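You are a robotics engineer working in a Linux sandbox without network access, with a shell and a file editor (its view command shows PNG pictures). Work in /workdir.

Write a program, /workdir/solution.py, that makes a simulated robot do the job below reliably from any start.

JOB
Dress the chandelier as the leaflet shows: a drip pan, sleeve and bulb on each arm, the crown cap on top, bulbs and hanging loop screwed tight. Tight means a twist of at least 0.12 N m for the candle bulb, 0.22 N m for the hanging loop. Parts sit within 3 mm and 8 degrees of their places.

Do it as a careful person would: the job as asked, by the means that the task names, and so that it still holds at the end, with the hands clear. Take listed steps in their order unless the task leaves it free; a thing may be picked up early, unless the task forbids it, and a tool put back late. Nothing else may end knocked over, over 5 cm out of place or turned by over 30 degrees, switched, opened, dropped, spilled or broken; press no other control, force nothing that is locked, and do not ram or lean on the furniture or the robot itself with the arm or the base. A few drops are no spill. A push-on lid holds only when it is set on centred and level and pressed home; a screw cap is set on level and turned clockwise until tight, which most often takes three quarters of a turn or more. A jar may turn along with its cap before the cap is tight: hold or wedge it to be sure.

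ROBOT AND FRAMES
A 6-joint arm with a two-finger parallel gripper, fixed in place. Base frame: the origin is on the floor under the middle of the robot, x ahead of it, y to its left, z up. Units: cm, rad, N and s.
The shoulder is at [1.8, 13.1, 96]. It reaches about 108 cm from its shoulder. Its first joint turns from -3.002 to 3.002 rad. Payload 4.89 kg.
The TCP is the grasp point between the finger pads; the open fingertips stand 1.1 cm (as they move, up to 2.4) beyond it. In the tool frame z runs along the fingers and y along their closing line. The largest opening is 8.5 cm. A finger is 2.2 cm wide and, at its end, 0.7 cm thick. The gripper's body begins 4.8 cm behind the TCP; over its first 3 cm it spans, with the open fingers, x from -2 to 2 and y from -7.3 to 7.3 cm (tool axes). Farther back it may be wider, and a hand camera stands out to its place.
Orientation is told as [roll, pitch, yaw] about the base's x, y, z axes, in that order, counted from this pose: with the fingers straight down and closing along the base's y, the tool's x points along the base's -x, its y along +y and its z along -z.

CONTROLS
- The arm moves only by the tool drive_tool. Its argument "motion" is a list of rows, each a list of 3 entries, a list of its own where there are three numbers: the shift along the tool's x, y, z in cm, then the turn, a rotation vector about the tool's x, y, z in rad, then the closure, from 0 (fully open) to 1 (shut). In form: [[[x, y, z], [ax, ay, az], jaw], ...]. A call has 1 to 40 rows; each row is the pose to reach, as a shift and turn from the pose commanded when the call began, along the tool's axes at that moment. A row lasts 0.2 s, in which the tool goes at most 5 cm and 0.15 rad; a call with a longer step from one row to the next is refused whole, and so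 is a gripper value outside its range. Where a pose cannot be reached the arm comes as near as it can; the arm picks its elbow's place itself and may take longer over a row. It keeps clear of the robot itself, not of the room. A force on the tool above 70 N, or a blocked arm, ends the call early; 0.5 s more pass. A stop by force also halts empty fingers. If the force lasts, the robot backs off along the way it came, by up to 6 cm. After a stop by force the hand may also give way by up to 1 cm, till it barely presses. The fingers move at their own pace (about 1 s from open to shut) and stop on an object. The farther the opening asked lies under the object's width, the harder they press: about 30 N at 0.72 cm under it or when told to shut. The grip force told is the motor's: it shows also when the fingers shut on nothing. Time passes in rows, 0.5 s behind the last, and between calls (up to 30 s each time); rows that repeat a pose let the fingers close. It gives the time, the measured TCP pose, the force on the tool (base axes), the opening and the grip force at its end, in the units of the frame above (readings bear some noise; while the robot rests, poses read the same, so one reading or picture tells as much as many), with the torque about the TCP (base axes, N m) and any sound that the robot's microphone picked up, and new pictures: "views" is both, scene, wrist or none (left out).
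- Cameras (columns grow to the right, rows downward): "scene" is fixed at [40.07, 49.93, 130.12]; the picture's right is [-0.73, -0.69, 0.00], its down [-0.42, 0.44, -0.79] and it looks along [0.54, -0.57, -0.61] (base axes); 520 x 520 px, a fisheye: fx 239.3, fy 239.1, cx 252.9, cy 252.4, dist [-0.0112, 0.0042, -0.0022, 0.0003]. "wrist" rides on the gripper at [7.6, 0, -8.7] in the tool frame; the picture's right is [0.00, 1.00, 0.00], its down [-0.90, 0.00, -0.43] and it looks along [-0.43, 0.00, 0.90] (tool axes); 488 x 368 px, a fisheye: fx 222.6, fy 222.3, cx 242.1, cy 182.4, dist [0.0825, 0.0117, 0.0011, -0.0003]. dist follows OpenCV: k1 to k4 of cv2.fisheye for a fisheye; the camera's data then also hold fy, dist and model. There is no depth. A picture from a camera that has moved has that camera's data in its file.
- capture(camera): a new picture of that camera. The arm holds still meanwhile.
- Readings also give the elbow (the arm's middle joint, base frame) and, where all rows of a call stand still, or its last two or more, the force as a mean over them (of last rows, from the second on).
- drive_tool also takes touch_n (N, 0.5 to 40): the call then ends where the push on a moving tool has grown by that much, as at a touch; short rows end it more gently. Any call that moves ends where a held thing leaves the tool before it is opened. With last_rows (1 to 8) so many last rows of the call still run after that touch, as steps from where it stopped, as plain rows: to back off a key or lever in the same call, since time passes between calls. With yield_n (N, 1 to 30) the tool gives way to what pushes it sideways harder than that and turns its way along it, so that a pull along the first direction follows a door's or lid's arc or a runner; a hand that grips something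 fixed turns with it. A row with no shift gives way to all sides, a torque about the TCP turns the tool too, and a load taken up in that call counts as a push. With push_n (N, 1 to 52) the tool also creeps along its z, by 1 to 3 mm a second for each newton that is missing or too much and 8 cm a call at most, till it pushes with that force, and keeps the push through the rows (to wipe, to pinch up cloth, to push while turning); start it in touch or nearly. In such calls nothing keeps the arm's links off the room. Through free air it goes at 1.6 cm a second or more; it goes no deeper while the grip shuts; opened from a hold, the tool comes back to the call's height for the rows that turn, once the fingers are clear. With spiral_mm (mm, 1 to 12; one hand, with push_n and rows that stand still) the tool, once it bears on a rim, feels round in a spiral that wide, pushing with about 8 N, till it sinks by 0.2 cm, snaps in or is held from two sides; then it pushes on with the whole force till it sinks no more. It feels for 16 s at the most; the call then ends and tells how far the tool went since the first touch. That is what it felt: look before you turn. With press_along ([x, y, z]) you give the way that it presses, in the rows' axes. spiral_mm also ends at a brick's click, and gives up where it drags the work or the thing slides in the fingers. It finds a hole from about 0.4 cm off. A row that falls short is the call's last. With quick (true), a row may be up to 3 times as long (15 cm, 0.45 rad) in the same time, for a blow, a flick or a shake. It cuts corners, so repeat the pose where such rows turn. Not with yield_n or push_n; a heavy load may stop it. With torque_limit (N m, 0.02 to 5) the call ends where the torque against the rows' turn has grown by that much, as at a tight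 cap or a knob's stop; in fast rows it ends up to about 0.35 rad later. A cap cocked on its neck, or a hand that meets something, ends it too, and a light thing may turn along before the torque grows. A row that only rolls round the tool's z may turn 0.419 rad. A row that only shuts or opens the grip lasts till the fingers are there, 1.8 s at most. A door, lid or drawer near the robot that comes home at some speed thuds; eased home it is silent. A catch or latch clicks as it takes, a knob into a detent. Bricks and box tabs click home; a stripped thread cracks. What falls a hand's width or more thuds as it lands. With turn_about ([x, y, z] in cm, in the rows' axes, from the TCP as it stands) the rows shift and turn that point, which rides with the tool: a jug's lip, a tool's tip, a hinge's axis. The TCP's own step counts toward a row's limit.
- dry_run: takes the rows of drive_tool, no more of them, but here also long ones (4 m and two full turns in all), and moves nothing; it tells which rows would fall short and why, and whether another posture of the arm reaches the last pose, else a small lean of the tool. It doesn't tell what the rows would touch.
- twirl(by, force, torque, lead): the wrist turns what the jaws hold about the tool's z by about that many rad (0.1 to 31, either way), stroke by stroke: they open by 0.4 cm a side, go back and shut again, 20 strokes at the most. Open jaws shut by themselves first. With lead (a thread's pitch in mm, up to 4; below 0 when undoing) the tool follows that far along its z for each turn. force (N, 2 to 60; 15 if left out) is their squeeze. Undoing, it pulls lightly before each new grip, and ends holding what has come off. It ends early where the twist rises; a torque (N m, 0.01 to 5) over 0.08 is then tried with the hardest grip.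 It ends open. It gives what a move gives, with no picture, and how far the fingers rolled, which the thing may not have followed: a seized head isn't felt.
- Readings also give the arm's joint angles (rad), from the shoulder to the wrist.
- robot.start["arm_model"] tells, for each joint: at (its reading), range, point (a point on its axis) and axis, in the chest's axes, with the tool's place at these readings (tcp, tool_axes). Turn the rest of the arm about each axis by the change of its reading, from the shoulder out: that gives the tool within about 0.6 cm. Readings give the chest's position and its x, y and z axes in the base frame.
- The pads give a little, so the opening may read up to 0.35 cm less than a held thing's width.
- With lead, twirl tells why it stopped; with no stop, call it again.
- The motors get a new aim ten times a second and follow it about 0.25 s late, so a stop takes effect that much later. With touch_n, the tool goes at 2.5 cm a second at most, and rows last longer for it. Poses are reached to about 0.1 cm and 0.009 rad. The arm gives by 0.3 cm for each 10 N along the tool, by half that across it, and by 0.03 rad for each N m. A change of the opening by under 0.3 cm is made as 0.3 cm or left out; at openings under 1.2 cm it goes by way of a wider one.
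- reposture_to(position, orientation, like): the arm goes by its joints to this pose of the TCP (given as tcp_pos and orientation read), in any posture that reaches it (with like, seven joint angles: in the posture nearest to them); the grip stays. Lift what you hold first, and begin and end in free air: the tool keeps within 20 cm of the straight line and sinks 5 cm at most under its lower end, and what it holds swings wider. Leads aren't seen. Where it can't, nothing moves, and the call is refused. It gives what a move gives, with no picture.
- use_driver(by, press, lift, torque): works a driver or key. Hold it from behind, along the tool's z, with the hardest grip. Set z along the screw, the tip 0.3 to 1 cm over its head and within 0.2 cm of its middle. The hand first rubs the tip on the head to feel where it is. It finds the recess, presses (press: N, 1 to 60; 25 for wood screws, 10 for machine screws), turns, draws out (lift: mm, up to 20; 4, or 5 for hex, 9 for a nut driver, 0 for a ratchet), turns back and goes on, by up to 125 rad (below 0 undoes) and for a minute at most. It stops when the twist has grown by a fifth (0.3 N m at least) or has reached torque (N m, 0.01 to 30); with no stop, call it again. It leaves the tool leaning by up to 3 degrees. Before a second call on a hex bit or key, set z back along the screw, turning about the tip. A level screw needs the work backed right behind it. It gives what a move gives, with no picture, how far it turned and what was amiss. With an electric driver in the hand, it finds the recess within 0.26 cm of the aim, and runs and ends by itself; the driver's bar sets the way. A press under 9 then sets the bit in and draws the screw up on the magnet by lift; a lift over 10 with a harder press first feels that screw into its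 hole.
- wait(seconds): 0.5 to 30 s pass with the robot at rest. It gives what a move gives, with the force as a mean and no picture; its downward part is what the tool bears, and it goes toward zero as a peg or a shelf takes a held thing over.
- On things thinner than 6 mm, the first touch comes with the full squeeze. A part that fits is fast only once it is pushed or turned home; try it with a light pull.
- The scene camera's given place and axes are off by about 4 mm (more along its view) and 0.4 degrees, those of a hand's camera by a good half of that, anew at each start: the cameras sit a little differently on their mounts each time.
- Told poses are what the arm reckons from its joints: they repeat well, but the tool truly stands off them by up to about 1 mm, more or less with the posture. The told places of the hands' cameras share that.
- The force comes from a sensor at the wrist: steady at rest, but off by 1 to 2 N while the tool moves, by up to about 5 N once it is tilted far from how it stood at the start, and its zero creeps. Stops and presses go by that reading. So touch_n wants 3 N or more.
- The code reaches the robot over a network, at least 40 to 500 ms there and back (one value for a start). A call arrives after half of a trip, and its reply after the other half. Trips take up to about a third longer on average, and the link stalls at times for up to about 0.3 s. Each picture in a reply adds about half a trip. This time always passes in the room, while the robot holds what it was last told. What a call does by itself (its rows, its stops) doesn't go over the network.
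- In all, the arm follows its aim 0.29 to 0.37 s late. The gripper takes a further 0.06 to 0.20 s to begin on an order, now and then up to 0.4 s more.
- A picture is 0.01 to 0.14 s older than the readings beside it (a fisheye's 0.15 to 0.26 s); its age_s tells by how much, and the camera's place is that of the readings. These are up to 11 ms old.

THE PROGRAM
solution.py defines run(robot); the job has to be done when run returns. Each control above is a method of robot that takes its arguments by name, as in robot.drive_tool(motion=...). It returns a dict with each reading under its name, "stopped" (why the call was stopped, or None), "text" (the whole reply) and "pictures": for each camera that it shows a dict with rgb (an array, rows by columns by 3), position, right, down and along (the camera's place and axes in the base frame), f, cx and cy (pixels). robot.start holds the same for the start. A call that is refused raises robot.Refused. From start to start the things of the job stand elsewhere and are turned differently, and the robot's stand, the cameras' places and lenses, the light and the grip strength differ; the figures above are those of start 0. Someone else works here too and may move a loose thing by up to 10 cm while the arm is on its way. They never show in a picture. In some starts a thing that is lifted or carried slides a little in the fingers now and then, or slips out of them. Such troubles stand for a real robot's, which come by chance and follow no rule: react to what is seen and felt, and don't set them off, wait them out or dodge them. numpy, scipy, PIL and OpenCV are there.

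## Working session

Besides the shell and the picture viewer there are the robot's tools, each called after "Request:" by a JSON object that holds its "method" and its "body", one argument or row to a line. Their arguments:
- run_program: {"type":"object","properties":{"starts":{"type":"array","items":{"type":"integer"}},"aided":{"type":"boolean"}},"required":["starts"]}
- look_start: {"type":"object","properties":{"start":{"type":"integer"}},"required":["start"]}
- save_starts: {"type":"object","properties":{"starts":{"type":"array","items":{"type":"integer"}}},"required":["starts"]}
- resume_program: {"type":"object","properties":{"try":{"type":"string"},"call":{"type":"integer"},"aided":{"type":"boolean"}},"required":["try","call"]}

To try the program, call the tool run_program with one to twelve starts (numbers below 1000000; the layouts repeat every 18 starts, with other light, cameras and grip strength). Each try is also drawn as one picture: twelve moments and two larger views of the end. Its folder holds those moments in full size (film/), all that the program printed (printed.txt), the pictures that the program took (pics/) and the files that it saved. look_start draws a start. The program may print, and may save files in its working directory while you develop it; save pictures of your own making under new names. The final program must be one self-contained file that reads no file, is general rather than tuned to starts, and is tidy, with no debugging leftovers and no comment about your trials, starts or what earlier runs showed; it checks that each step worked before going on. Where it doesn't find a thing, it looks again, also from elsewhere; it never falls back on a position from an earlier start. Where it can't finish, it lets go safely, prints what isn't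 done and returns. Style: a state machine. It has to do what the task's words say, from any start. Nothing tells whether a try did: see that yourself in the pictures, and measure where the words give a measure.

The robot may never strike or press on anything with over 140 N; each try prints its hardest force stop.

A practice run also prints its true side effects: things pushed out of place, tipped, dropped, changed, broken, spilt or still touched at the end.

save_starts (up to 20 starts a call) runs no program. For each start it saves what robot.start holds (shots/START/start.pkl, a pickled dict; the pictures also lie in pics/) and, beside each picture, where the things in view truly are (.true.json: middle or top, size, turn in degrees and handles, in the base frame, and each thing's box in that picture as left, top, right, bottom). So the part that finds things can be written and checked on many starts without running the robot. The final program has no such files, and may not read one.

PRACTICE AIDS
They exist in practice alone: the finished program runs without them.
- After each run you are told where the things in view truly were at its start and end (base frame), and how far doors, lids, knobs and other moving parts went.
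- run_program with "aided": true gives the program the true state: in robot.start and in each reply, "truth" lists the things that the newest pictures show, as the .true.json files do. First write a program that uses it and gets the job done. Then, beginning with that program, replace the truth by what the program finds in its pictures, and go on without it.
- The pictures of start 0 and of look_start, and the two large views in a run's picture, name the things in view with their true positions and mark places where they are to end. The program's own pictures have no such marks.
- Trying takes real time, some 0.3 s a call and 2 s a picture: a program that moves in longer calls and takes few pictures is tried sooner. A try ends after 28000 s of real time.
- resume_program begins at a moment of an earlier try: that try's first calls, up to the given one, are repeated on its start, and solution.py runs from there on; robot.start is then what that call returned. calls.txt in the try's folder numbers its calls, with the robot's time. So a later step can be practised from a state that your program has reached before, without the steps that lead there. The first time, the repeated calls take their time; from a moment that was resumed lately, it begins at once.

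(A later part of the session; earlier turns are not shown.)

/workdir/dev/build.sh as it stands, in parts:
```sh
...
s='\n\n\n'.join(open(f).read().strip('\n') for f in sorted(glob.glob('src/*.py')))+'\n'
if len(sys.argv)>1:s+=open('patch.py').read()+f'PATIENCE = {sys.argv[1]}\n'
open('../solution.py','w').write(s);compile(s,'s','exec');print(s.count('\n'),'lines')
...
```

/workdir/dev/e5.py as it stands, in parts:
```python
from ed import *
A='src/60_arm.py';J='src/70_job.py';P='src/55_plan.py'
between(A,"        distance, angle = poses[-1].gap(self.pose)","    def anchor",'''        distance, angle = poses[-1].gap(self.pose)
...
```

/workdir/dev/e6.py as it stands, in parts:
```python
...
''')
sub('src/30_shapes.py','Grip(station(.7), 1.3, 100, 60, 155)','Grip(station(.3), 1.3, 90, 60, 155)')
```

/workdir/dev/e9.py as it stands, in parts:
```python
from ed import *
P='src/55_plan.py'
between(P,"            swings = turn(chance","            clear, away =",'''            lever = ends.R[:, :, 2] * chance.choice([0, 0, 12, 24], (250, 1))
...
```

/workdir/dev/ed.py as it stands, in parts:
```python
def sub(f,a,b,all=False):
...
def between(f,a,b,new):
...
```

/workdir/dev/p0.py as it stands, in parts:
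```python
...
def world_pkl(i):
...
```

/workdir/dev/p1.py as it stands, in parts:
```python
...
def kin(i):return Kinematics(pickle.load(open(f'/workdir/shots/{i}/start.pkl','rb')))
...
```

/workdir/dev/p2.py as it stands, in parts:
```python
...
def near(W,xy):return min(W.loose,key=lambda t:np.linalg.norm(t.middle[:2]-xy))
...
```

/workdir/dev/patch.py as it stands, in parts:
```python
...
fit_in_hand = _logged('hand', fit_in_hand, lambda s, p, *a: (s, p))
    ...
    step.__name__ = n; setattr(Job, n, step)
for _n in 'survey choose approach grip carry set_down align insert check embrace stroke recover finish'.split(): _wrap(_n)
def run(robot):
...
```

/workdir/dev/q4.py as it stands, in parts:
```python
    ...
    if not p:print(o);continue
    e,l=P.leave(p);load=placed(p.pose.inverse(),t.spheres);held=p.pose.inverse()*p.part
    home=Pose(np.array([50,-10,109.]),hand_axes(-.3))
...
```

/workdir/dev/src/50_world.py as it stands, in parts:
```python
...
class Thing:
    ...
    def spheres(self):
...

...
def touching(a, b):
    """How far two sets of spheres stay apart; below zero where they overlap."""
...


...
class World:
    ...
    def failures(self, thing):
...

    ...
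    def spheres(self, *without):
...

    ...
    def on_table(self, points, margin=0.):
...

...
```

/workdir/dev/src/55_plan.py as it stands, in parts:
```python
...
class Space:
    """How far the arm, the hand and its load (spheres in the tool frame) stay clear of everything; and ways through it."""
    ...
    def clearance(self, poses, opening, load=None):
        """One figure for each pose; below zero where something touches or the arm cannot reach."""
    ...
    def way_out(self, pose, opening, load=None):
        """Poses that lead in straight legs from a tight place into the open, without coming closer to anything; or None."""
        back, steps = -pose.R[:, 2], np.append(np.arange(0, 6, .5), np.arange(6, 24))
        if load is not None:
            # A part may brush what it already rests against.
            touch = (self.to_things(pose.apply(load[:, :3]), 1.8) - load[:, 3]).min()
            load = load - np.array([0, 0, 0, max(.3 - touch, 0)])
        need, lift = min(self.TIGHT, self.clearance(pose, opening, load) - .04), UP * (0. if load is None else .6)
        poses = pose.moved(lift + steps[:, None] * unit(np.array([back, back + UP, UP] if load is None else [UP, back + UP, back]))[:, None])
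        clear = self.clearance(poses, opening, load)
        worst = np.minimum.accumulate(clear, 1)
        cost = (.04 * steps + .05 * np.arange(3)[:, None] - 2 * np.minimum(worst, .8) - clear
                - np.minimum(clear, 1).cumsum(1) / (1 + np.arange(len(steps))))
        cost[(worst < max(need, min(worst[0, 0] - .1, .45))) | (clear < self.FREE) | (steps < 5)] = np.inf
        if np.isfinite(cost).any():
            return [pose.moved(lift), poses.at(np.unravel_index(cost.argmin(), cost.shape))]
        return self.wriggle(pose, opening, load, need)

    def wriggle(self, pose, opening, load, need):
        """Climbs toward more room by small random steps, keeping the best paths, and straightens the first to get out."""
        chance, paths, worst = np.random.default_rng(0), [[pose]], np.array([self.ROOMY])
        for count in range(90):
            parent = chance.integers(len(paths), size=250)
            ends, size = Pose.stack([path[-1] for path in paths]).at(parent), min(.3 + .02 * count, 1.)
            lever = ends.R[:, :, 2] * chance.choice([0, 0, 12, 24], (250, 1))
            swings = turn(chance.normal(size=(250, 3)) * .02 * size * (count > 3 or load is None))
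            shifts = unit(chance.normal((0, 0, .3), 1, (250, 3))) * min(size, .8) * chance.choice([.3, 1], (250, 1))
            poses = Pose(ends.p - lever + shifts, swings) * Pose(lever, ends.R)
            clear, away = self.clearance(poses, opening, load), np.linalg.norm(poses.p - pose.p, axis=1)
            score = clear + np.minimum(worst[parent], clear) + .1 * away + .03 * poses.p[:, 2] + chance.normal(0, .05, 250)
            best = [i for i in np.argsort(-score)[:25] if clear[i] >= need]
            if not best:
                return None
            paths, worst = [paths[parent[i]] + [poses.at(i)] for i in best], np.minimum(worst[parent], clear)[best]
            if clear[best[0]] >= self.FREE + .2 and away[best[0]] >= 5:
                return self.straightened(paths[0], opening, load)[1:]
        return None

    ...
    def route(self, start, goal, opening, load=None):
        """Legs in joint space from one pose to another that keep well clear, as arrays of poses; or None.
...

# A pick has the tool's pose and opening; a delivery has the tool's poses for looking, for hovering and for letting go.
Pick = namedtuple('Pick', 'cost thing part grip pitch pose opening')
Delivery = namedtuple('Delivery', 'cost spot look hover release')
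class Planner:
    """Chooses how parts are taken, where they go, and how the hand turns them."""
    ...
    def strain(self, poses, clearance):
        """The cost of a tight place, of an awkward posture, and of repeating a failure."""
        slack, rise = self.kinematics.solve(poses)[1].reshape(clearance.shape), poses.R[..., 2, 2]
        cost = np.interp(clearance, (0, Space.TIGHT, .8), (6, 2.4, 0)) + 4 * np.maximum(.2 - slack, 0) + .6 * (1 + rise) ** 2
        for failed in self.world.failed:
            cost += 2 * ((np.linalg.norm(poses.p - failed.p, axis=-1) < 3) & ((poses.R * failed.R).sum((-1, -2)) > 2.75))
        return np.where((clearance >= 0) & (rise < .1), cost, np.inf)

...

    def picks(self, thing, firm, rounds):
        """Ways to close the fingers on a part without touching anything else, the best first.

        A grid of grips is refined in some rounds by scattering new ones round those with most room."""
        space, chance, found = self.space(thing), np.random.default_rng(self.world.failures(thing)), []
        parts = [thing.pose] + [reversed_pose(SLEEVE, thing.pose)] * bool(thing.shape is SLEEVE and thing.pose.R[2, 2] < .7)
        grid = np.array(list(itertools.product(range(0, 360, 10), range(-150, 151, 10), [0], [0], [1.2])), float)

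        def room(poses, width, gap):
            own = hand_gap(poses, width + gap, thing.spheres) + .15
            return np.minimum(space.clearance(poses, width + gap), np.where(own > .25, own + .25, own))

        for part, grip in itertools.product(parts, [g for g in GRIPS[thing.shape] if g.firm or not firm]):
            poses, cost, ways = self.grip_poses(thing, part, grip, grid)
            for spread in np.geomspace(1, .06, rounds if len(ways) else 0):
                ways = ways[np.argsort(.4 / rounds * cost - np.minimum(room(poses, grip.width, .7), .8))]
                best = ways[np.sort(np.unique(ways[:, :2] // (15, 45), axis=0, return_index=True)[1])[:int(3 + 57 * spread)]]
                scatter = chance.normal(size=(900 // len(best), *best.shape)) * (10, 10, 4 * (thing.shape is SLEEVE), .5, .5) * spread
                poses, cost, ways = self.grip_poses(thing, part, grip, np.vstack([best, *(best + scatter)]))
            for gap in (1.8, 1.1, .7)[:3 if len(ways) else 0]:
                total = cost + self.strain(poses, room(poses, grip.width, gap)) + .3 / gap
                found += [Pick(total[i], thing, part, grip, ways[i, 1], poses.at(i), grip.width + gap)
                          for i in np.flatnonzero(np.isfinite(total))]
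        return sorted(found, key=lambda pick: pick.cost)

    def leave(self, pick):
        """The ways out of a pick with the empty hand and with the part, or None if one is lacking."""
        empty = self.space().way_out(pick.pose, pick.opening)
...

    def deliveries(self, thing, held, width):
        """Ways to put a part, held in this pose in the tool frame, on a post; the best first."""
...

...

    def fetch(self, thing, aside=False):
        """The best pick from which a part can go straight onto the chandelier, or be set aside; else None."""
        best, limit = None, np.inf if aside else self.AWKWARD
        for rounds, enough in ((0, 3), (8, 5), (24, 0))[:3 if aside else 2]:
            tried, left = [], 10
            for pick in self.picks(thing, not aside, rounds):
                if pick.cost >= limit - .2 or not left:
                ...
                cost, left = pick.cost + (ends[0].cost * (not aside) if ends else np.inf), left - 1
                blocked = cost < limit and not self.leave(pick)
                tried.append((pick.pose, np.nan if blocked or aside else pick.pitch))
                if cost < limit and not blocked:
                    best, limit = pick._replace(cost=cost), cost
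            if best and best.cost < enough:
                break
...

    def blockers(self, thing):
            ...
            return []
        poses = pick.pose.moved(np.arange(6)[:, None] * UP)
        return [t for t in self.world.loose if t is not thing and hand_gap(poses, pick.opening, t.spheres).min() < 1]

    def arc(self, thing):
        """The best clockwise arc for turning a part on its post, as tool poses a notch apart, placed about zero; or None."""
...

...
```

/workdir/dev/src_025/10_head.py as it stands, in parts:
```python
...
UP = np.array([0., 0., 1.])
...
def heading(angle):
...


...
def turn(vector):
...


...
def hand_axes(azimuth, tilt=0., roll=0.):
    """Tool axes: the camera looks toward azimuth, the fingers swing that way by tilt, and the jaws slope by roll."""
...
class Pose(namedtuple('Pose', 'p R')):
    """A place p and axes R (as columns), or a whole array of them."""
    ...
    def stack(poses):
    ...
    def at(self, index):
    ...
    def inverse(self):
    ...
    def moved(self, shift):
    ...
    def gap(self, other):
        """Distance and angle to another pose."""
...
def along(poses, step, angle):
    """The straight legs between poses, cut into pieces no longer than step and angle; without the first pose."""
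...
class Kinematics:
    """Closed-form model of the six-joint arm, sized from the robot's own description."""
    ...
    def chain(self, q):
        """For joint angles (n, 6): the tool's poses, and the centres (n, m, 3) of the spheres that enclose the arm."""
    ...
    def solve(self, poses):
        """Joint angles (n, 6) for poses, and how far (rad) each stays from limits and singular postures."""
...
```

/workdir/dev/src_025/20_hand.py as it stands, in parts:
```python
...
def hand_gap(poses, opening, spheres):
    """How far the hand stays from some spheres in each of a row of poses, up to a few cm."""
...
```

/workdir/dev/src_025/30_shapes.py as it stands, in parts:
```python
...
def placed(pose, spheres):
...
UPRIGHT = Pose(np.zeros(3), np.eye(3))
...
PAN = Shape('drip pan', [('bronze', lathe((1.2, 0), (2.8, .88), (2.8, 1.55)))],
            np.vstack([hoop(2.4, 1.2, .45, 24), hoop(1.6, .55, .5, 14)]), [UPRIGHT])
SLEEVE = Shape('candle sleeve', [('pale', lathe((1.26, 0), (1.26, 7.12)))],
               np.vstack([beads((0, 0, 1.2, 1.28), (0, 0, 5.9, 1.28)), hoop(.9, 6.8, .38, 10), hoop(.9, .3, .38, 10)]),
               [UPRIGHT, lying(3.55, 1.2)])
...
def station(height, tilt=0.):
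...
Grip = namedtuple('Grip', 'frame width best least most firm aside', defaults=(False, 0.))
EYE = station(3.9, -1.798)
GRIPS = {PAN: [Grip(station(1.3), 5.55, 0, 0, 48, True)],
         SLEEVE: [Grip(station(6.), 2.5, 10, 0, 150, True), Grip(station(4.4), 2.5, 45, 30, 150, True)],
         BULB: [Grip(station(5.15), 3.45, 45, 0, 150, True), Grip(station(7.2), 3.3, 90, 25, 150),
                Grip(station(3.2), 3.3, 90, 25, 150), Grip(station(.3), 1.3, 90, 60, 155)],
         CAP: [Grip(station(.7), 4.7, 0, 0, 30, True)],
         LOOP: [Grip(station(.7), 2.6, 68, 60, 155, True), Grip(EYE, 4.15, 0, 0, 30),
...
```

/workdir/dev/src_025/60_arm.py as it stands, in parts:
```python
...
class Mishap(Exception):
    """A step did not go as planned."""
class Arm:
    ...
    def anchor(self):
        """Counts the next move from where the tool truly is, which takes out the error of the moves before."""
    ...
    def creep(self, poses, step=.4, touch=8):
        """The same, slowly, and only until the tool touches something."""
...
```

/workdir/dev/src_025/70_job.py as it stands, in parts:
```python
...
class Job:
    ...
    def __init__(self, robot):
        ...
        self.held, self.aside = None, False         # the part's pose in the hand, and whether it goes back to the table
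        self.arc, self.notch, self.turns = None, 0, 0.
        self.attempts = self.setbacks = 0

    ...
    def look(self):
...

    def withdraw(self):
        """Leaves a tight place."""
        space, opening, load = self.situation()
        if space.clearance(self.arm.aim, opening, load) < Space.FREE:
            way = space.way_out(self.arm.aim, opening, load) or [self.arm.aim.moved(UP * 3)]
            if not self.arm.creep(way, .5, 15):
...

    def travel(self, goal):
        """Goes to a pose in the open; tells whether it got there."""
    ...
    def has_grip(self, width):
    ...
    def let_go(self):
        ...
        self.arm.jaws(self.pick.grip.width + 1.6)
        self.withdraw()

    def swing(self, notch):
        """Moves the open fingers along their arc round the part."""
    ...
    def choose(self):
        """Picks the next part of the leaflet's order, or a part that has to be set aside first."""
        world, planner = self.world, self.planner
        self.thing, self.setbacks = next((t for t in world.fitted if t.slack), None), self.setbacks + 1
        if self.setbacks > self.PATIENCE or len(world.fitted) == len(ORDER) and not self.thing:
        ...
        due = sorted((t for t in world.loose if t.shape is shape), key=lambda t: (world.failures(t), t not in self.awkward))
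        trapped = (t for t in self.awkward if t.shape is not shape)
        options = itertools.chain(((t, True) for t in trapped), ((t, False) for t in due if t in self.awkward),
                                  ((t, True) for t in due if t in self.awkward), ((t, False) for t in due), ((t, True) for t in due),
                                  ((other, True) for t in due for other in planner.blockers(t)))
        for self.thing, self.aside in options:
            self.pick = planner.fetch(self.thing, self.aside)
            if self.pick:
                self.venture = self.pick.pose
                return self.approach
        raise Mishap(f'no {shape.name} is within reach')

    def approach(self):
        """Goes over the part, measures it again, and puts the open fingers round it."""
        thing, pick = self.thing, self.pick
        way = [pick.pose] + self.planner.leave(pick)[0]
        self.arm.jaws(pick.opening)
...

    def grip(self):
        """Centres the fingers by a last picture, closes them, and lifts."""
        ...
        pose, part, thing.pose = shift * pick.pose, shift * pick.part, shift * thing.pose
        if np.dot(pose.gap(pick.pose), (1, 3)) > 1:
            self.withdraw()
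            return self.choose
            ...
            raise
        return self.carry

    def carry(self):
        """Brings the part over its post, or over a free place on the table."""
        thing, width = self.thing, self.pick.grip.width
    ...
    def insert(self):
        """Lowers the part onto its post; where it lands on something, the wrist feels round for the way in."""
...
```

```bash
cd /workdir/dev; python3 - <<'E'
from ed import *
f='src/55_plan.py'
sub(f,"        return self.wriggle(pose, opening, load, need)","        return self.wriggle(pose, opening, load, min(need - .05, 0))")
sub(f,"chance, paths, worst = np.random.default_rng(0), [[pose]], np.array([self.ROOMY])","chance, paths, worst = self.world.chance, [[pose]], np.array([self.ROOMY])")
sub(f,"""# A pick has the tool's pose and opening; a delivery has the tool's poses for looking, for hovering and for letting go.
Pick = namedtuple('Pick', 'cost thing part grip pitch pose opening')""","""# A pick has the tool's pose and opening, and the ways out from there with the hand empty and laden.
# A delivery has the tool's poses for looking, for hovering and for letting go.
Pick = namedtuple('Pick', 'cost thing part grip pitch pose opening empty laden', defaults=(None, None))""")
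sub(f,"np.interp(clearance, (0, Space.TIGHT, .8), (6, 2.4, 0))","np.interp(clearance, (-.1, Space.TIGHT, .8), (7.8, 2.4, 0))")
sub(f,"(clearance >= 0) & (rise < .1)","(clearance >= -.1) & (rise < .1)")
sub(f,"space, chance, found = self.space(thing), np.random.default_rng(self.world.failures(thing)), []","space, chance, found = self.space(thing), self.world.chance, []")
between(f,"    def leave(self","    def deliveries",'''    def with_ways(self, pick, goal):
        """The pick with its ways out, or None if one is lacking or the part cannot go on to this goal."""
        space, load = self.space(pick.thing), placed(pick.pose.inverse(), pick.thing.spheres)
        empty = self.space().way_out(pick.pose, pick.opening)
        laden = empty and space.way_out(pick.pose, pick.grip.width, load)
        return laden and space.route(laden[-1], goal, pick.grip.width, load) and pick._replace(empty=empty, laden=laden)

''')
sub(f,'''                blocked = cost < limit and not self.leave(pick)
                tried.append((pick.pose, np.nan if blocked or aside else pick.pitch))
                if cost < limit and not blocked:
                    best, limit = pick._replace(cost=cost), cost
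''','''                better = cost < limit and self.with_ways(pick._replace(cost=cost), ends[0].look)
                tried.append((pick.pose, np.nan if aside or cost < limit and not better else pick.pitch))
                if better:
                    best, limit = better, cost
''')
sub(f,'''        poses = pick.pose.moved(np.arange(6)[:, None] * UP)
        return [t for t in self.world.loose if t is not thing and hand_gap(poses, pick.opening, t.spheres).min() < 1]
''','''        poses = Pose.stack(along([pick.pose] + pick.empty, .5, .05))
        arm = self.kinematics.chain(self.kinematics.solve(poses)[0])[1]
        arm = np.column_stack([arm.reshape(-1, 3), np.tile(Kinematics.RADII, len(arm))])
        return [t for t in self.world.loose if t is not thing
                and min(hand_gap(poses, pick.opening, t.spheres).min(), touching(arm, t.spheres)) < .7]
''')
f='src/70_job.py'
sub(f,"way = [pick.pose] + self.planner.leave(pick)[0]","way = [pick.pose] + pick.empty")
sub(f,'''    def withdraw(self):
        """Leaves a tight place."""''','''    def withdraw(self, planned=None):
        """Leaves a tight place; by the way planned before, or else upward, if no better one is found."""''')
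sub(f,"space.way_out(self.arm.aim, opening, load) or [self.arm.aim.moved(UP * 3)]","space.way_out(self.arm.aim, opening, load) or planned or [self.arm.aim.moved(UP * 3)]")
sub(f,'''        try:
            self.withdraw()
        except Mishap:''','''        try:
            self.withdraw(pick.laden)
        except Mishap:''')
sub(f,'''        if np.dot(pose.gap(pick.pose), (1, 3)) > 1:
            self.withdraw()''','''        if np.dot(pose.gap(pick.pose), (1, 3)) > 1:
            self.withdraw(pick.empty)''')
sub(f,'''        trapped = (t for t in self.awkward if t.shape is not shape)
        options = itertools.chain(((t, True) for t in trapped), ((t, False) for t in due if t in self.awkward),
                                  ((t, True) for t in due if t in self.awkward), ((t, False) for t in due), ((t, True) for t in due),
                                  ((other, True) for t in due for other in planner.blockers(t)))
        for self.thing, self.aside in options:
''','''        urgent, trapped = [t for t in due if t in self.awkward], [t for t in self.awkward if t not in due]

        def blockers(things):
            return (other for t in things for other in planner.blockers(t))
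        groups = [(2 * trapped, True), (blockers(trapped), True), (urgent, False), (urgent, True), (blockers(urgent), True),
                  (due, False), (due, True), (blockers(due), True)]
        for self.thing, self.aside in ((t, aside) for things, aside in groups for t in things):
''')
E
sed -i 's/e,l=P.leave(p)/e,l=p.empty,p.laden/' q4.py
./par.sh q4.py "[(6,(69,-63))]" "[(14,(92,-19))]"
```

```text
6 hanging loop 9.8s ((8.2), (0.7), 100, 4.4) | in 2 legs len 218 min 1.76 top 112 0.0s | out 2 legs len 155 min 1.71 top 91 0.2s | out 3 legs len 167 min 1.70 top 98 0.2s
6 hanging loop 10.0s ((8.6), (0.7), 100, 4.4) | in 2 legs len 214 min 1.52 top 116 0.1s | out 2 legs len 159 min 1.75 top 97 0.2s | out 2 legs len 148 min 1.75 top 104 0.2s
6 hanging loop 9.6s ((9.1), (0.7), 99, 4.4) | in 2 legs len 218 min 1.90 top 112 0.1s | out 3 legs len 178 min 1.65 top 106 0.2s | out 2 legs len 149 min 1.35 top 92 0.2s
6 hanging loop 9.5s ((8.4), (0.7), 99, 4.4) | in 2 legs len 209 min 1.60 top 112 0.0s | out 2 legs len 153 min 1.72 top 103 0.2s | out 3 legs len 206 min 1.72 top 115 0.4s
6 hanging loop 8.2s ((9.6), (0.7), 99, 4.4) | in 2 legs len 218 min 1.62 top 112 0.1s | out 2 legs len 152 min 1.63 top 95 0.1s | out 3 legs len 169 min 1.63 top 115 0.2s
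14 candle sleeve 8.1s ((6.5), (6.0), -3, 3.2) | in 2 legs len 188 min 1.41 top 118 0.0s | out 2 legs len 132 min 1.60 top 123 0.1s | out 3 legs len 154 min 1.38 top 110 0.1s
14 candle sleeve 8.3s ((7.2), (6.0), -2, 3.2) | in 2 legs len 184 min 1.44 top 114 0.0s | out 2 legs len 135 min 1.52 top 108 0.1s | out 2 legs len 142 min 1.52 top 108 0.1s
14 candle sleeve 7.5s ((6.7), (6.0), -5, 3.2) | in 3 legs len 188 min 1.67 top 122 0.1s | out 2 legs len 148 min 1.44 top 111 0.1s | out 3 legs len 219 min 1.59 top 125 0.2s
14 candle sleeve 7.5s ((6.7), (6.0), -2, 3.2) | in 2 legs len 179 min 1.69 top 112 0.1s | out 3 legs len 208 min 1.43 top 142 0.2s | out 3 legs len 169 min 1.47 top 119 0.1s
14 candle sleeve 7.4s ((7.4), (6.0), -2, 3.2) | in 3 legs len 194 min 1.36 top 123 0.1s | out 2 legs len 140 min 1.53 top 100 0.1s | out 2 legs len 163 min 1.53 top 100 0.2s
```

```bash
cd /workdir/dev; python3 - <<'E'
from ed import *
f='src/30_shapes.py'
sub(f,"EYE = station(3.9, -1.798)\n","EYE = station(3.9, -1.798)\nHOOK = Grip(station(6.9), 2.5, 0, 0, 40)        # a sleeve by its very end, to lengthen the hand\n")
f='src/55_plan.py'
sub(f,"def picks(self, thing, firm, rounds):","def picks(self, thing, grips, rounds):")
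sub(f,"itertools.product(parts, [g for g in GRIPS[thing.shape] if g.firm or not firm]):","itertools.product(parts, grips):")
sub(f,"def fetch(self, thing, aside=False):","def fetch(self, thing, aside=False, grips=None):")
sub(f,"""        best, limit = None, np.inf if aside else self.AWKWARD
""","""        best, limit = None, np.inf if aside else self.AWKWARD
        grips = grips or [grip for grip in GRIPS[thing.shape] if grip.firm or aside]
""")
sub(f,"self.picks(thing, not aside, rounds)","self.picks(thing, grips, rounds)")
sub(f,"    def arc(self, thing):",'''    def refuge(self, pan):
        """The shortest free way over the table, as points, to a place where a pan can be taken; or None."""
        world, others = copy.copy(self.world), self.world.spheres(pan)
        for distance, angle in itertools.product(range(6, 22, 3), np.arange(18) * np.pi / 9):
            points = pan.pose.p + np.arange(distance + 2)[:, None] * heading(angle)
            moved = Thing(PAN, UPRIGHT.moved(points[-2]))
            if world.on_table(points[-1], 5) and touching(np.insert(points[2:] + UP, 3, 3.2, axis=1), others) > 0:
                world.loose = [moved if t is pan else t for t in self.world.loose]
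                if any(pick.cost < 3.5 for pick in Planner(self.kinematics, world).picks(moved, GRIPS[PAN], 0)):
                    return points
        return None

    def pull(self, pan, points, sleeve, held):
        """Poses that bring the end of a held sleeve down into a pan's dish and lead it along these points; or None."""
        space, chance, load = self.space(pan, sleeve), self.world.chance, placed(held, SLEEVE.spheres)
        parts = hand_axes(*chance.uniform((-np.pi, -.8, -.8), (np.pi, .8, .8), (6000, 3)).T) * (1, -1, -1)
        paths, worst = [[]] * len(parts), np.full(len(parts), Space.FREE)
        for count, point in enumerate([points[0]] * 9 + list(points)):
            slope = np.hypot(parts[:, 0, 2], parts[:, 1, 2])
            poses = Pose(point + (.45 + 1.26 * slope[:, None]) * UP, parts) * held.inverse()
            clear = np.where(slope < .72, space.clearance(poses, HOOK.width, load), -9)
            worst = np.minimum(worst, clear) if count > 8 else worst
            best = np.argsort(-clear - 2 * worst + chance.normal(0, .03, len(clear)))[:60]
            paths = [paths[i] + [poses.at(i)] * (count > 8) for i in best] * 15
            parts = turn(chance.normal(0, .03 if count > 5 else .1, (len(paths), 3))) @ np.tile(parts[best], (15, 1, 1))
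            parts[:60], worst = poses.R[best] @ held.R, np.tile(worst[best], 15)
        way = worst[0] > 0 and self.space(sleeve).way_out(paths[0][0], HOOK.width, load)
        return way[::-1] + paths[0] if way else None

    def tow(self, pan):
        """For a pan that is out of reach: the pick of a sleeve to pull it with, and the pan's way; or None."""
        points = self.refuge(pan)
        for sleeve in (t for t in self.world.loose if t.shape is SLEEVE and points is not None):
            pick = self.fetch(sleeve, True, [HOOK])
            if pick and self.pull(pan, points, sleeve, pick.pose.inverse() * pick.part):
                return pick, points
        return None

    def arc(self, thing):''')
E
cat > q6.py <<'E'
from p2 import *
W=world_pkl(12);t=near(W,(93,-58));P=Planner(kin(12),W)
for rep in range(3):
    t0=time.time();pts=P.refuge(t);print(pts[[0,-1]],time.time()-t0)
    r=P.tow(t);print(time.time()-t0)
    if not r:continue
    p,pts=r;print(p.thing.middle,p.pitch,p.cost);held=p.pose.inverse()*p.part;print(held.p)
    way=P.pull(t,pts,p.thing,held);S=P.space(t,p.thing);ps=Pose.stack(way);load=placed(held,SLEEVE.spheres)
    print(len(way),S.clearance(ps,2.5,load).round(2),P.kinematics.solve(ps)[0][:,2].round(2),np.degrees(np.arccos((ps*held).R[:,2,2])).round(0),(ps*held).p[:len(way)-len(pts)+1])
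E
python3 q6.py
```

```text
[[ 92.829 -58.261  74.   ]
 [ 90.05  -42.504  74.   ]] 0.5709781646728516
2.9049484729766846
[ 96.797 -27.881  77.55 ] 10.0 1.666805944119778
[ 1.285 -0.     8.071]
19 [2.   0.74 0.42 0.44 0.56 0.71 0.86 0.91 0.92 0.92 0.92 0.86 0.87 0.92 0.93 0.93 0.93 0.93 0.93] [0.27 0.15 0.16 0.26 0.33 0.28 0.36 0.45 0.32 0.28 0.31 0.44 0.43 0.29 0.4  0.55 0.47 0.55 0.54] [39. 39. 39. 38. 38. 37. 38. 38. 35. 35. 35. 37. 38. 37. 40. 41. 42. 42. 43.] [[ 91.562 -58.401  80.672]
 [ 92.829 -58.261  75.837]
 [ 92.829 -58.261  75.237]]
[[ 92.829 -58.261  74.   ]
 [ 90.05  -42.504  74.   ]] 0.5965423583984375
3.161011219024658
[ 96.797 -27.881  77.55 ] 10.0 1.666805944119778
[ 1.285 -0.     8.071]
19 [2.   0.72 0.4  0.43 0.57 0.62 0.92 0.93 0.93 0.93 0.93 0.92 0.93 0.93 0.93 0.93 0.93 0.93 0.93] [0.28 0.17 0.18 0.24 0.31 0.29 0.29 0.24 0.37 0.21 0.31 0.23 0.41 0.4  0.38 0.41 0.53 0.41 0.5 ] [39. 39. 39. 39. 38. 37. 38. 38. 38. 38. 38. 37. 37. 38. 41. 40. 41. 41. 43.] [[ 91.564 -58.385  80.676]
 [ 92.829 -58.261  75.84 ]
 [ 92.829 -58.261  75.24 ]]
[[ 92.829 -58.261  74.   ]
 [ 90.05  -42.504  74.   ]] 0.573807954788208
2.9314844608306885
[ 96.797 -27.881  77.55 ] 10.0 1.666805944119778
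[ 1.285 -0.     8.071]
19 [2.   0.72 0.4  0.47 0.52 0.85 0.9  0.92 0.91 0.74 0.7  0.72 0.71 0.9  0.93 0.93 0.93 0.93 0.93] [0.28 0.17 0.18 0.17 0.16 0.28 0.36 0.22 0.29 0.36 0.35 0.35 0.27 0.3  0.44 0.36 0.6  0.55 0.52] [39. 39. 39. 39. 37. 38. 38. 37. 38. 38. 37. 38. 39. 38. 38. 39. 41. 40. 40.] [[ 91.562 -58.393  80.67 ]
 [ 92.829 -58.261  75.834]
 [ 92.829 -58.261  75.234]]
```

```bash
cd /workdir/dev; python3 - <<'E'
from ed import *
f='src/70_job.py'
sub(f,'''        self.arc, self.notch, self.turns = None, 0, 0.
''','''        self.towing = None                          # a pan that the held part is to pull, and its way
        self.arc, self.notch, self.turns = None, 0, 0.
''')
sub(f,'''            if self.pick:
                self.venture = self.pick.pose
                return self.approach
        raise Mishap''','''            if self.pick:
                return self.approach
        for pan in due if shape is PAN else ():
            self.pick, points = planner.tow(pan)
            if self.pick:
                self.thing, self.aside, self.towing = self.pick.thing, True, (pan, points)
                return self.approach
        raise Mishap''')
sub(f,'''        world, planner = self.world, self.planner
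        self.thing, self.setbacks''','''        world, planner, self.towing = self.world, self.planner, None
        self.thing, self.setbacks''')
sub(f,"        way = [pick.pose] + pick.empty\n","        way, self.venture = [pick.pose] + pick.empty, pick.pose\n")
sub(f,'''            raise
        return self.carry

''','''            raise
        return self.tow if self.towing else self.carry

    def tow(self):
        """Pulls a pan that is out of reach to a better place, with the end of the held sleeve in its dish."""
        (pan, points), arm = self.towing, self.arm
        self.held = arm.pose.inverse() * fit_in_hand(SLEEVE, arm.pose * self.held, self.look(), .12).pose
        way = self.planner.pull(pan, points, self.thing, self.held)
        if not way or not self.travel(way[0]) or not self.has_grip(HOOK.width):
            raise Mishap('the sleeve did not get to the drip pan')
        arm.anchor()
        if not arm.creep(way, touch=7):
            raise Mishap('the sleeve caught on something')
        pan.pose = UPRIGHT.moved(points[-2])
        self.withdraw()
        return self.carry

''')
f='src/55_plan.py'
sub(f,'''                return pick, points
        return None
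''','''                return pick, points
        return None, None
''')
sub(f,"to pull it with, and the pan's way; or None.","to pull it with, if there is one, and the pan's way.")
sub('patch.py',"grip carry","grip tow carry")
E
./build.sh 8
```

```text
1648 lines
```

Request:
{"method": "run_program", "body": {
  "starts": [42,50,51,48,52,47],
  "aided": true
}}

```text
start 42: the program ran to its end; ended at 2684 s after 796 calls; force stops 0; side effects: none; picture: runs/026_start42/film.png
truly, at the start (base frame, cm): drip pan middle [85.2, -21.0, 74.8], turned 108.0 degrees; candle sleeve middle [75.0, -37.1, 77.5], turned -13.0 degrees; drip pan middle [97.9, -24.0, 74.8], turned 130.0 degrees; candle sleeve middle [81.7, -29.4, 77.5], turned 49.0 degrees; drip pan middle [57.0, -39.6, 74.8], turned -92.0 degrees; candle sleeve middle [86.2, -32.5, 77.5], turned 37.0 degrees; drip pan middle [39.2, -70.4, 74.8], turned 20.0 degrees; candle sleeve middle [80.3, -8.9, 77.5], turned -105.0 degrees; crown cap middle [59.4, -58.4, 74.7], turned -132.0 degrees; candle bulb middle [34.9, -60.4, 75.7], turned -158.0 degrees; candle bulb middle [45.0, -75.9, 75.7], turned -167.0 degrees; candle bulb middle [44.2, -41.2, 75.7], turned 128.0 degrees; candle bulb middle [51.7, -83.1, 75.7], turned -122.0 degrees; hanging loop middle [69.6, -62.5, 75.0], turned -91.0 degrees
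truly, at the end (base frame, cm): drip pan middle [64.7, -36.6, 83.6], turned 106.0 degrees; candle sleeve middle [64.6, -64.6, 86.7], turned -10.0 degrees; drip pan middle [64.6, -64.5, 83.6], turned 159.0 degrees; candle sleeve middle [78.7, -50.5, 86.7], turned -110.0 degrees; drip pan middle [50.8, -50.5, 83.6], turned -92.0 degrees; candle sleeve middle [50.6, -50.5, 86.7], turned -148.0 degrees; drip pan middle [78.7, -50.6, 83.6], turned 70.0 degrees; candle sleeve middle [64.7, -36.6, 86.7], turned 66.0 degrees; crown cap middle [64.7, -50.6, 98.0], turned 35.0 degrees; candle bulb middle [50.7, -50.6, 93.7], turned -106.0 degrees; candle bulb middle [64.7, -36.6, 93.7], turned 120.0 degrees; candle bulb middle [64.7, -64.6, 93.7], turned 131.0 degrees; candle bulb middle [78.7, -50.6, 93.7], turned 115.0 degrees; hanging loop middle [64.7, -50.6, 101.7], turned 71.0 degrees
grip: stopped in row 2: the held thing left the tool; the commanded pose is now the measured one
grip: stopped in row 4: the held thing left the tool; the commanded pose is now the measured one
approach: the drip pan is no longer where it was

start 50: the program ran to its end; ended at 3226 s after 1136 calls; force stops 0; side effects: none; picture: runs/026_start50/film.png
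truly, at the start (base frame, cm): drip pan middle [76.5, 14.6, 74.8], turned -111.0 degrees; candle sleeve middle [78.1, 3.0, 78.7], turned -136.0 degrees; drip pan middle [90.6, 20.7, 74.8], turned 123.0 degrees; candle sleeve middle [96.0, -6.0, 77.5], turned -53.0 degrees; drip pan middle [85.0, -5.9, 74.8], turned 176.0 degrees; candle sleeve middle [92.4, -19.0, 78.3], turned -27.0 degrees; drip pan middle [68.4, -57.4, 74.8], turned -167.0 degrees; candle sleeve middle [83.0, -12.1, 77.5], turned 7.0 degrees; crown cap middle [70.0, -31.1, 74.7], turned -44.0 degrees; candle bulb middle [84.2, -36.1, 75.7], turned 79.0 degrees; candle bulb middle [94.2, -34.5, 75.7], turned -43.0 degrees; candle bulb middle [76.5, -26.1, 75.7], turned 138.0 degrees; candle bulb middle [77.7, -15.6, 75.7], turned 130.0 degrees; hanging loop middle [85.9, -54.8, 75.0], turned 78.0 degrees
truly, at the end (base frame, cm): drip pan middle [96.4, -10.1, 83.6], turned -114.0 degrees; candle sleeve middle [96.4, -29.9, 86.7], turned 6.0 degrees; drip pan middle [76.6, -29.9, 83.6], turned 121.0 degrees; candle sleeve middle [76.6, -29.9, 86.7], turned 116.0 degrees; drip pan middle [96.4, -29.9, 83.6], turned -50.0 degrees; candle sleeve middle [76.5, -10.1, 86.7], turned 140.0 degrees; drip pan middle [76.6, -10.1, 83.6], turned -171.0 degrees; candle sleeve middle [96.4, -10.0, 86.7], turned 57.0 degrees; candle bulb middle [76.6, -10.1, 93.7], turned 55.0 degrees; candle bulb middle [96.4, -10.1, 93.7], turned 83.0 degrees; candle bulb middle [76.6, -29.9, 93.7], turned 170.0 degrees; candle bulb middle [96.4, -29.9, 93.7], turned -162.0 degrees; hanging loop middle [86.5, -20.0, 101.7], turned 106.0 degrees
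approach: the candle bulb is no longer where it was

start 51: the program ran to its end; ended at 3157 s after 809 calls; force stops 0; side effects: none; picture: runs/026_start51/film.png
truly, at the start (base frame, cm): drip pan middle [39.2, 2.4, 74.8], turned -153.0 degrees; candle sleeve middle [42.1, -21.7, 77.5], turned -25.0 degrees; drip pan middle [52.1, -4.9, 74.8], turned -134.0 degrees; candle sleeve middle [60.6, -9.1, 77.5], turned 151.0 degrees; drip pan middle [40.3, -9.3, 74.8], turned 155.0 degrees; candle sleeve middle [49.9, -32.5, 77.5], turned -26.0 degrees; drip pan middle [59.6, -63.5, 74.8], turned 67.0 degrees; candle sleeve middle [61.0, -30.1, 78.7], turned 163.0 degrees; crown cap middle [50.4, -64.7, 74.7], turned 150.0 degrees; candle bulb middle [67.4, -50.4, 75.7], turned -132.0 degrees; candle bulb middle [74.0, -50.2, 75.7], turned 148.0 degrees; candle bulb middle [43.7, -77.9, 75.7], turned -29.0 degrees; candle bulb middle [41.0, -57.7, 75.7], turned -87.0 degrees; hanging loop middle [48.2, -56.4, 75.0], turned -111.0 degrees
truly, at the end (base frame, cm): drip pan middle [46.6, -60.0, 83.6], turned -101.0 degrees; candle sleeve middle [46.6, -40.2, 86.7], turned 142.0 degrees; drip pan middle [66.4, -40.1, 83.6], turned -135.0 degrees; candle sleeve middle [66.5, -40.1, 86.7], turned -40.0 degrees; drip pan middle [46.6, -40.1, 83.6], turned 154.0 degrees; candle sleeve middle [46.7, -59.8, 86.7], turned 174.0 degrees; drip pan middle [66.4, -59.9, 83.6], turned 68.0 degrees; candle sleeve middle [66.5, -59.9, 86.7], turned -157.0 degrees; crown cap middle [56.6, -50.0, 98.0], turned -38.0 degrees; candle bulb middle [66.4, -40.1, 93.7], turned -105.0 degrees; candle bulb middle [46.6, -40.1, 93.7], turned 102.0 degrees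; candle bulb middle [66.4, -59.9, 93.7], turned 147.0 degrees; candle bulb middle [46.6, -59.9, 93.7], turned 93.0 degrees; hanging loop middle [50.3, -55.3, 75.1], turned -166.0 degrees
grip: stopped in row 5: the held thing left the tool; the commanded pose is now the measured one
grip: stopped in row 7: the held thing left the tool; the commanded pose is now the measured one
choose: no hanging loop is within reach
choose: no hanging loop is within reach
choose: no hanging loop is within reach
choose: no hanging loop is within reach
choose: no hanging loop is within reach
grip: the fingers missed the hanging loop
Not done: a hanging loop is not on.

start 48: the program ran to its end; ended at 2740 s after 794 calls; force stops 0; side effects: none; picture: runs/026_start48/film.png
truly, at the start (base frame, cm): drip pan middle [65.7, -57.1, 74.8], turned -95.0 degrees; candle sleeve middle [81.8, -54.6, 78.7], turned -72.0 degrees; drip pan middle [92.8, -35.7, 74.8], turned 94.0 degrees; candle sleeve middle [81.3, -26.0, 77.5], turned 166.0 degrees; drip pan middle [92.7, -58.1, 74.8], turned 125.0 degrees; candle sleeve middle [96.6, -27.8, 77.5], turned -137.0 degrees; drip pan middle [47.2, -44.1, 74.8], turned 8.0 degrees; candle sleeve middle [74.4, -31.5, 77.5], turned -169.0 degrees; crown cap middle [56.5, -35.8, 74.7], turned -68.0 degrees; candle bulb middle [23.5, -50.4, 75.7], turned -88.0 degrees; candle bulb middle [70.3, -43.5, 75.7], turned 76.0 degrees; candle bulb middle [39.5, -33.6, 75.7], turned -7.0 degrees; candle bulb middle [49.5, -63.3, 75.7], turned 153.0 degrees; hanging loop middle [25.0, -40.5, 75.0], turned 20.0 degrees
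truly, at the end (base frame, cm): drip pan middle [50.1, -36.6, 83.6], turned -145.0 degrees; candle sleeve middle [69.9, -56.5, 86.3], turned 138.0 degrees; drip pan middle [50.1, -56.4, 83.6], turned 94.0 degrees; candle sleeve middle [50.2, -56.4, 86.7], turned -3.0 degrees; drip pan middle [12.0, -78.7, 74.8], turned 30.0 degrees; candle sleeve middle [50.0, -36.6, 86.7], turned 57.0 degrees; drip pan middle [69.9, -36.6, 83.6], turned 8.0 degrees; candle sleeve middle [69.9, -36.6, 86.7], turned 0.0 degrees; crown cap middle [60.0, -46.5, 98.0], turned 102.0 degrees; candle bulb middle [50.1, -36.6, 93.7], turned 83.0 degrees; candle bulb middle [69.9, -36.6, 93.7], turned -103.0 degrees; candle bulb middle [69.9, -56.4, 93.7], turned 93.0 degrees; candle bulb middle [50.1, -56.4, 93.7], turned 11.0 degrees; hanging loop middle [60.0, -46.5, 101.7], turned 63.0 degrees
approach: the candle bulb is no longer where it was

start 52: the program ran to its end; ended at 2329 s after 709 calls; force stops 0; side effects: none; picture: runs/026_start52/film.png
truly, at the start (base frame, cm): drip pan middle [80.9, -5.5, 74.8], turned 150.0 degrees; candle sleeve middle [75.8, -26.3, 77.5], turned 107.0 degrees; drip pan middle [93.1, -1.8, 74.8], turned 20.0 degrees; candle sleeve middle [49.8, -30.1, 77.5], turned 59.0 degrees; drip pan middle [64.2, -24.3, 74.8], turned 128.0 degrees; candle sleeve middle [51.2, -22.6, 77.5], turned 104.0 degrees; drip pan middle [52.8, -50.7, 74.8], turned 116.0 degrees; candle sleeve middle [68.4, -29.6, 77.5], turned 77.0 degrees; crown cap middle [41.5, -67.3, 74.7], turned 166.0 degrees; candle bulb middle [30.0, -62.3, 75.7], turned 152.0 degrees; candle bulb middle [65.2, -47.0, 75.7], turned -74.0 degrees; candle bulb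 middle [42.4, -38.8, 75.7], turned -75.0 degrees; candle bulb middle [68.5, -58.4, 75.7], turned 39.0 degrees; hanging loop middle [63.9, -66.1, 75.0], turned 95.0 degrees
truly, at the end (base frame, cm): drip pan middle [57.7, -22.4, 83.6], turned 150.0 degrees; candle sleeve middle [43.7, -36.3, 86.7], turned -81.0 degrees; drip pan middle [57.6, -50.4, 83.6], turned 18.0 degrees; candle sleeve middle [71.7, -36.3, 86.7], turned -130.0 degrees; drip pan middle [71.6, -36.4, 83.6], turned 128.0 degrees; candle sleeve middle [57.6, -50.4, 86.7], turned -92.0 degrees; drip pan middle [43.6, -36.4, 83.6], turned 49.0 degrees; candle sleeve middle [57.7, -22.5, 86.7], turned -115.0 degrees; crown cap middle [57.6, -36.3, 98.0], turned -24.0 degrees; candle bulb middle [43.6, -36.4, 93.7], turned -104.0 degrees; candle bulb middle [57.6, -50.4, 93.7], turned -103.0 degrees; candle bulb middle [71.6, -36.4, 93.7], turned -93.0 degrees; candle bulb middle [57.6, -22.4, 93.7], turned 104.0 degrees; hanging loop middle [57.6, -36.4, 101.7], turned 45.0 degrees

start 47: the program ran to its end; ended at 2451 s after 711 calls; force stops 0; side effects: none; picture: runs/026_start47/film.png
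truly, at the start (base frame, cm): drip pan middle [45.4, -2.1, 74.8], turned 32.0 degrees; candle sleeve middle [43.1, 17.0, 77.5], turned -74.0 degrees; drip pan middle [49.3, 31.5, 74.8], turned 3.0 degrees; candle sleeve middle [60.1, -2.2, 77.5], turned 21.0 degrees; drip pan middle [50.1, 20.9, 74.8], turned 80.0 degrees; candle sleeve middle [52.9, -17.6, 77.5], turned 10.0 degrees; drip pan middle [80.4, -22.0, 74.8], turned 155.0 degrees; candle sleeve middle [66.5, 29.0, 77.5], turned 140.0 degrees; crown cap middle [64.2, -54.7, 74.7], turned 27.0 degrees; candle bulb middle [52.1, -56.7, 75.7], turned -126.0 degrees; candle bulb middle [77.6, -50.2, 75.7], turned 101.0 degrees; candle bulb middle [64.2, -6.0, 75.7], turned 60.0 degrees; candle bulb middle [52.2, -48.9, 75.7], turned -146.0 degrees; hanging loop middle [80.9, -39.0, 75.0], turned 45.0 degrees
truly, at the end (base frame, cm): drip pan middle [51.6, -24.8, 83.6], turned 85.0 degrees; candle sleeve middle [71.4, -5.1, 86.7], turned 123.0 degrees; drip pan middle [71.3, -5.1, 83.6], turned 73.0 degrees; candle sleeve middle [71.5, -24.9, 86.7], turned -169.0 degrees; drip pan middle [51.6, -5.1, 83.6], turned 107.0 degrees; candle sleeve middle [51.6, -24.9, 86.7], turned 179.0 degrees; drip pan middle [71.4, -24.9, 83.6], turned 154.0 degrees; candle sleeve middle [51.6, -5.2, 86.7], turned -56.0 degrees; crown cap middle [61.6, -15.0, 98.0], turned -164.0 degrees; candle bulb middle [51.6, -5.1, 93.7], turned -104.0 degrees; candle bulb middle [51.6, -24.9, 93.7], turned 57.0 degrees; candle bulb middle [71.4, -24.9, 93.7], turned -15.0 degrees; candle bulb middle [71.4, -5.1, 93.7], turned -97.0 degrees; hanging loop middle [61.5, -15.0, 101.7], turned 83.0 degrees
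grip: the fingers missed the drip pan
```

```bash
cd /workdir/dev; grep -n "^!!\|pick aside\|^== survey\|^== tow\|SOUND\|post pic.*pan" ../runs/026_start48/log.txt | sed 's/  */ /g' | cut -c1-190 | head -30; echo; grep -n "cap" ../runs/026_start50/log.txt | sed 's/  */ /g' | cut -c1-190 | tail -8
```

```text
1:== survey call 0 clock 0 fitted 0 
27: pick aside=True cost 2.3 h 5.15 w 3.45 pitch 74 open 5.2 at [ 70.43 -43.5 75.73]
50: pick aside=True cost 1.0 h 5.15 w 3.45 pitch 110 open 5.2 at [ 49.65 -63.35 75.73]
56:!! MISHAP approach Mishap('the candle bulb is no longer where it was')
58:== survey call 57 clock 192.9 candle bulb fitted 0 
77: pick aside=True cost 1.2 h 0.3 w 1.3 pitch 90 open 3.1 at [ 39.7 -33.6 75.73]
100: pick aside=False cost 0.6 h 1.3 w 5.55 pitch 0 open 7.3 at [ 47.34 -44.12 74.96]
125: post pic37 drip pan match 0.84 seen 0.83 at [ 70. -36.52 83.35] moved [-0.04 0.11 -0.25] [-0.3 0.3 0. ] T[69.9, -36.6, 83.6] 8.0 0 d=[-0.1 -0.08 0.25]
129: pick aside=False cost 1.6 h 1.3 w 5.55 pitch -20 open 7.3 at [ 65.91 -57.13 74.96]
154: post pic41 drip pan match 0.94 seen 1.00 at [ 50.21 -36.66 83.78] moved [-0.02 -0.03 0.17] [0.1 0.1 0. ] T[50.1, -36.6, 83.6] -145.0 0 d=[-0.11 0.06 -0.18]
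158: pick aside=False cost 1.2 h 1.3 w 5.55 pitch 10 open 7.3 at [ 93. -35.69 74.96]
185: post pic45 drip pan match 0.82 seen 0.83 at [ 50.28 -56.35 83.46] moved [ 0.03 0.07 -0.14] [-0.8 0.3 0. ] T[50.1, -56.4, 83.6] 94.0 0 d=[-0.18 -0.05 0.14]
189: pick aside=True cost 1.2 h 6.9 w 2.5 pitch 0 open 4.3 at [ 74.58 -31.48 77.55]
200:== tow call 169 clock 552.2 candle sleeve fitted 3 
219: pick aside=False cost 2.0 h 1.3 w 5.55 pitch 20 open 6.7 at [ 90.31 -43.4 74.96]
243: post pic53 drip pan match 0.86 seen 0.84 at [ 70. -56.42 83.72] moved [-0.02 0.03 0.11] [ 1.5 -0.6 -0. ] T[70.0, -56.4, 83.6] -86.0 0 d=[-0. 0.02 -0.12]
246: pick aside=True cost 1.9 h 1.3 w 5.55 pitch -40 open 7.3 at [ 70.04 -56.43 83.76]
270: pick aside=False cost 0.2 h 6.0 w 2.5 pitch 10 open 4.3 at [ 35.95 -75.66 77.63]
297: pick aside=False cost 0.2 h 6.0 w 2.5 pitch 10 open 4.3 at [ 96.78 -27.77 77.55]
325: pick aside=False cost 0.2 h 6.0 w 2.5 pitch 10 open 4.3 at [ 81.48 -25.97 77.55]
352: pick aside=False cost 0.2 h 6.0 w 2.5 pitch 10 open 4.3 at [ 81.96 -54.67 78.84]
380: pick aside=False cost 0.4 h 5.15 w 3.45 pitch 50 open 5.2 at [ 24.07 -70.05 75.73]
483: pick aside=False cost 0.7 h 5.15 w 3.45 pitch 60 open 5.2 at [ 23.65 -50.38 75.73]
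574: pick aside=False cost 1.0 h 5.15 w 3.45 pitch 70 open 5.2 at [ 52.5 -73.13 75.73]
676: pick aside=False cost 0.4 h 5.15 w 3.45 pitch 50 open 5.2 at [ 12.19 -60.99 75.75]
792: pick aside=False cost 2.8 h 0.7 w 4.7 pitch -4 open 6.5 at [ 56.64 -35.85 74.62]
820: pick aside=False cost 1.7 h 0.7 w 2.6 pitch 80 open 4.4 at [ 25.13 -40.5 74.99]

1153: near pic105 crown cap match 0.71 seen 1.00 at [ 70.12 -31.02 74.75] moved [ 0.05 -0.01 0. ] [-0. 0. 0.] T[70.0, -31.1, 74.7] -44.0 0 d=[-0.12 -0.08 -0.05]
1157:== carry call 993 clock 2667.4 crown cap fitted 12 
1161:== align call 996 clock 2685.1 crown cap fitted 12 
1162: hand pic106 crown cap match 0.85 seen 0.79 at [ 87.79 -16.75 103.35] moved [ 0.06 -0. 0.03] [ 0.2 -0.2 -0.1] T[87.8, -16.7, 103.4] 156.0 0 d=[0.01 0.05 0.05]
1164:== insert call 998 clock 2687.2 crown cap fitted 12 
1170:== check call 1003 clock 2700.6 crown cap fitted 13 
1171: post pic107 crown cap match 0.77 seen 1.00 at [ 86.62 -19.97 98.1 ] moved [0.06 0.02 0.08] [ 0.1 -0.1 -0. ] T[86.6, -19.9, 98.0] 156.0 0 d=[-0.02 0.07 -0.1 ]
1172:== choose call 1004 clock 2700.6 crown cap fitted 13 
```

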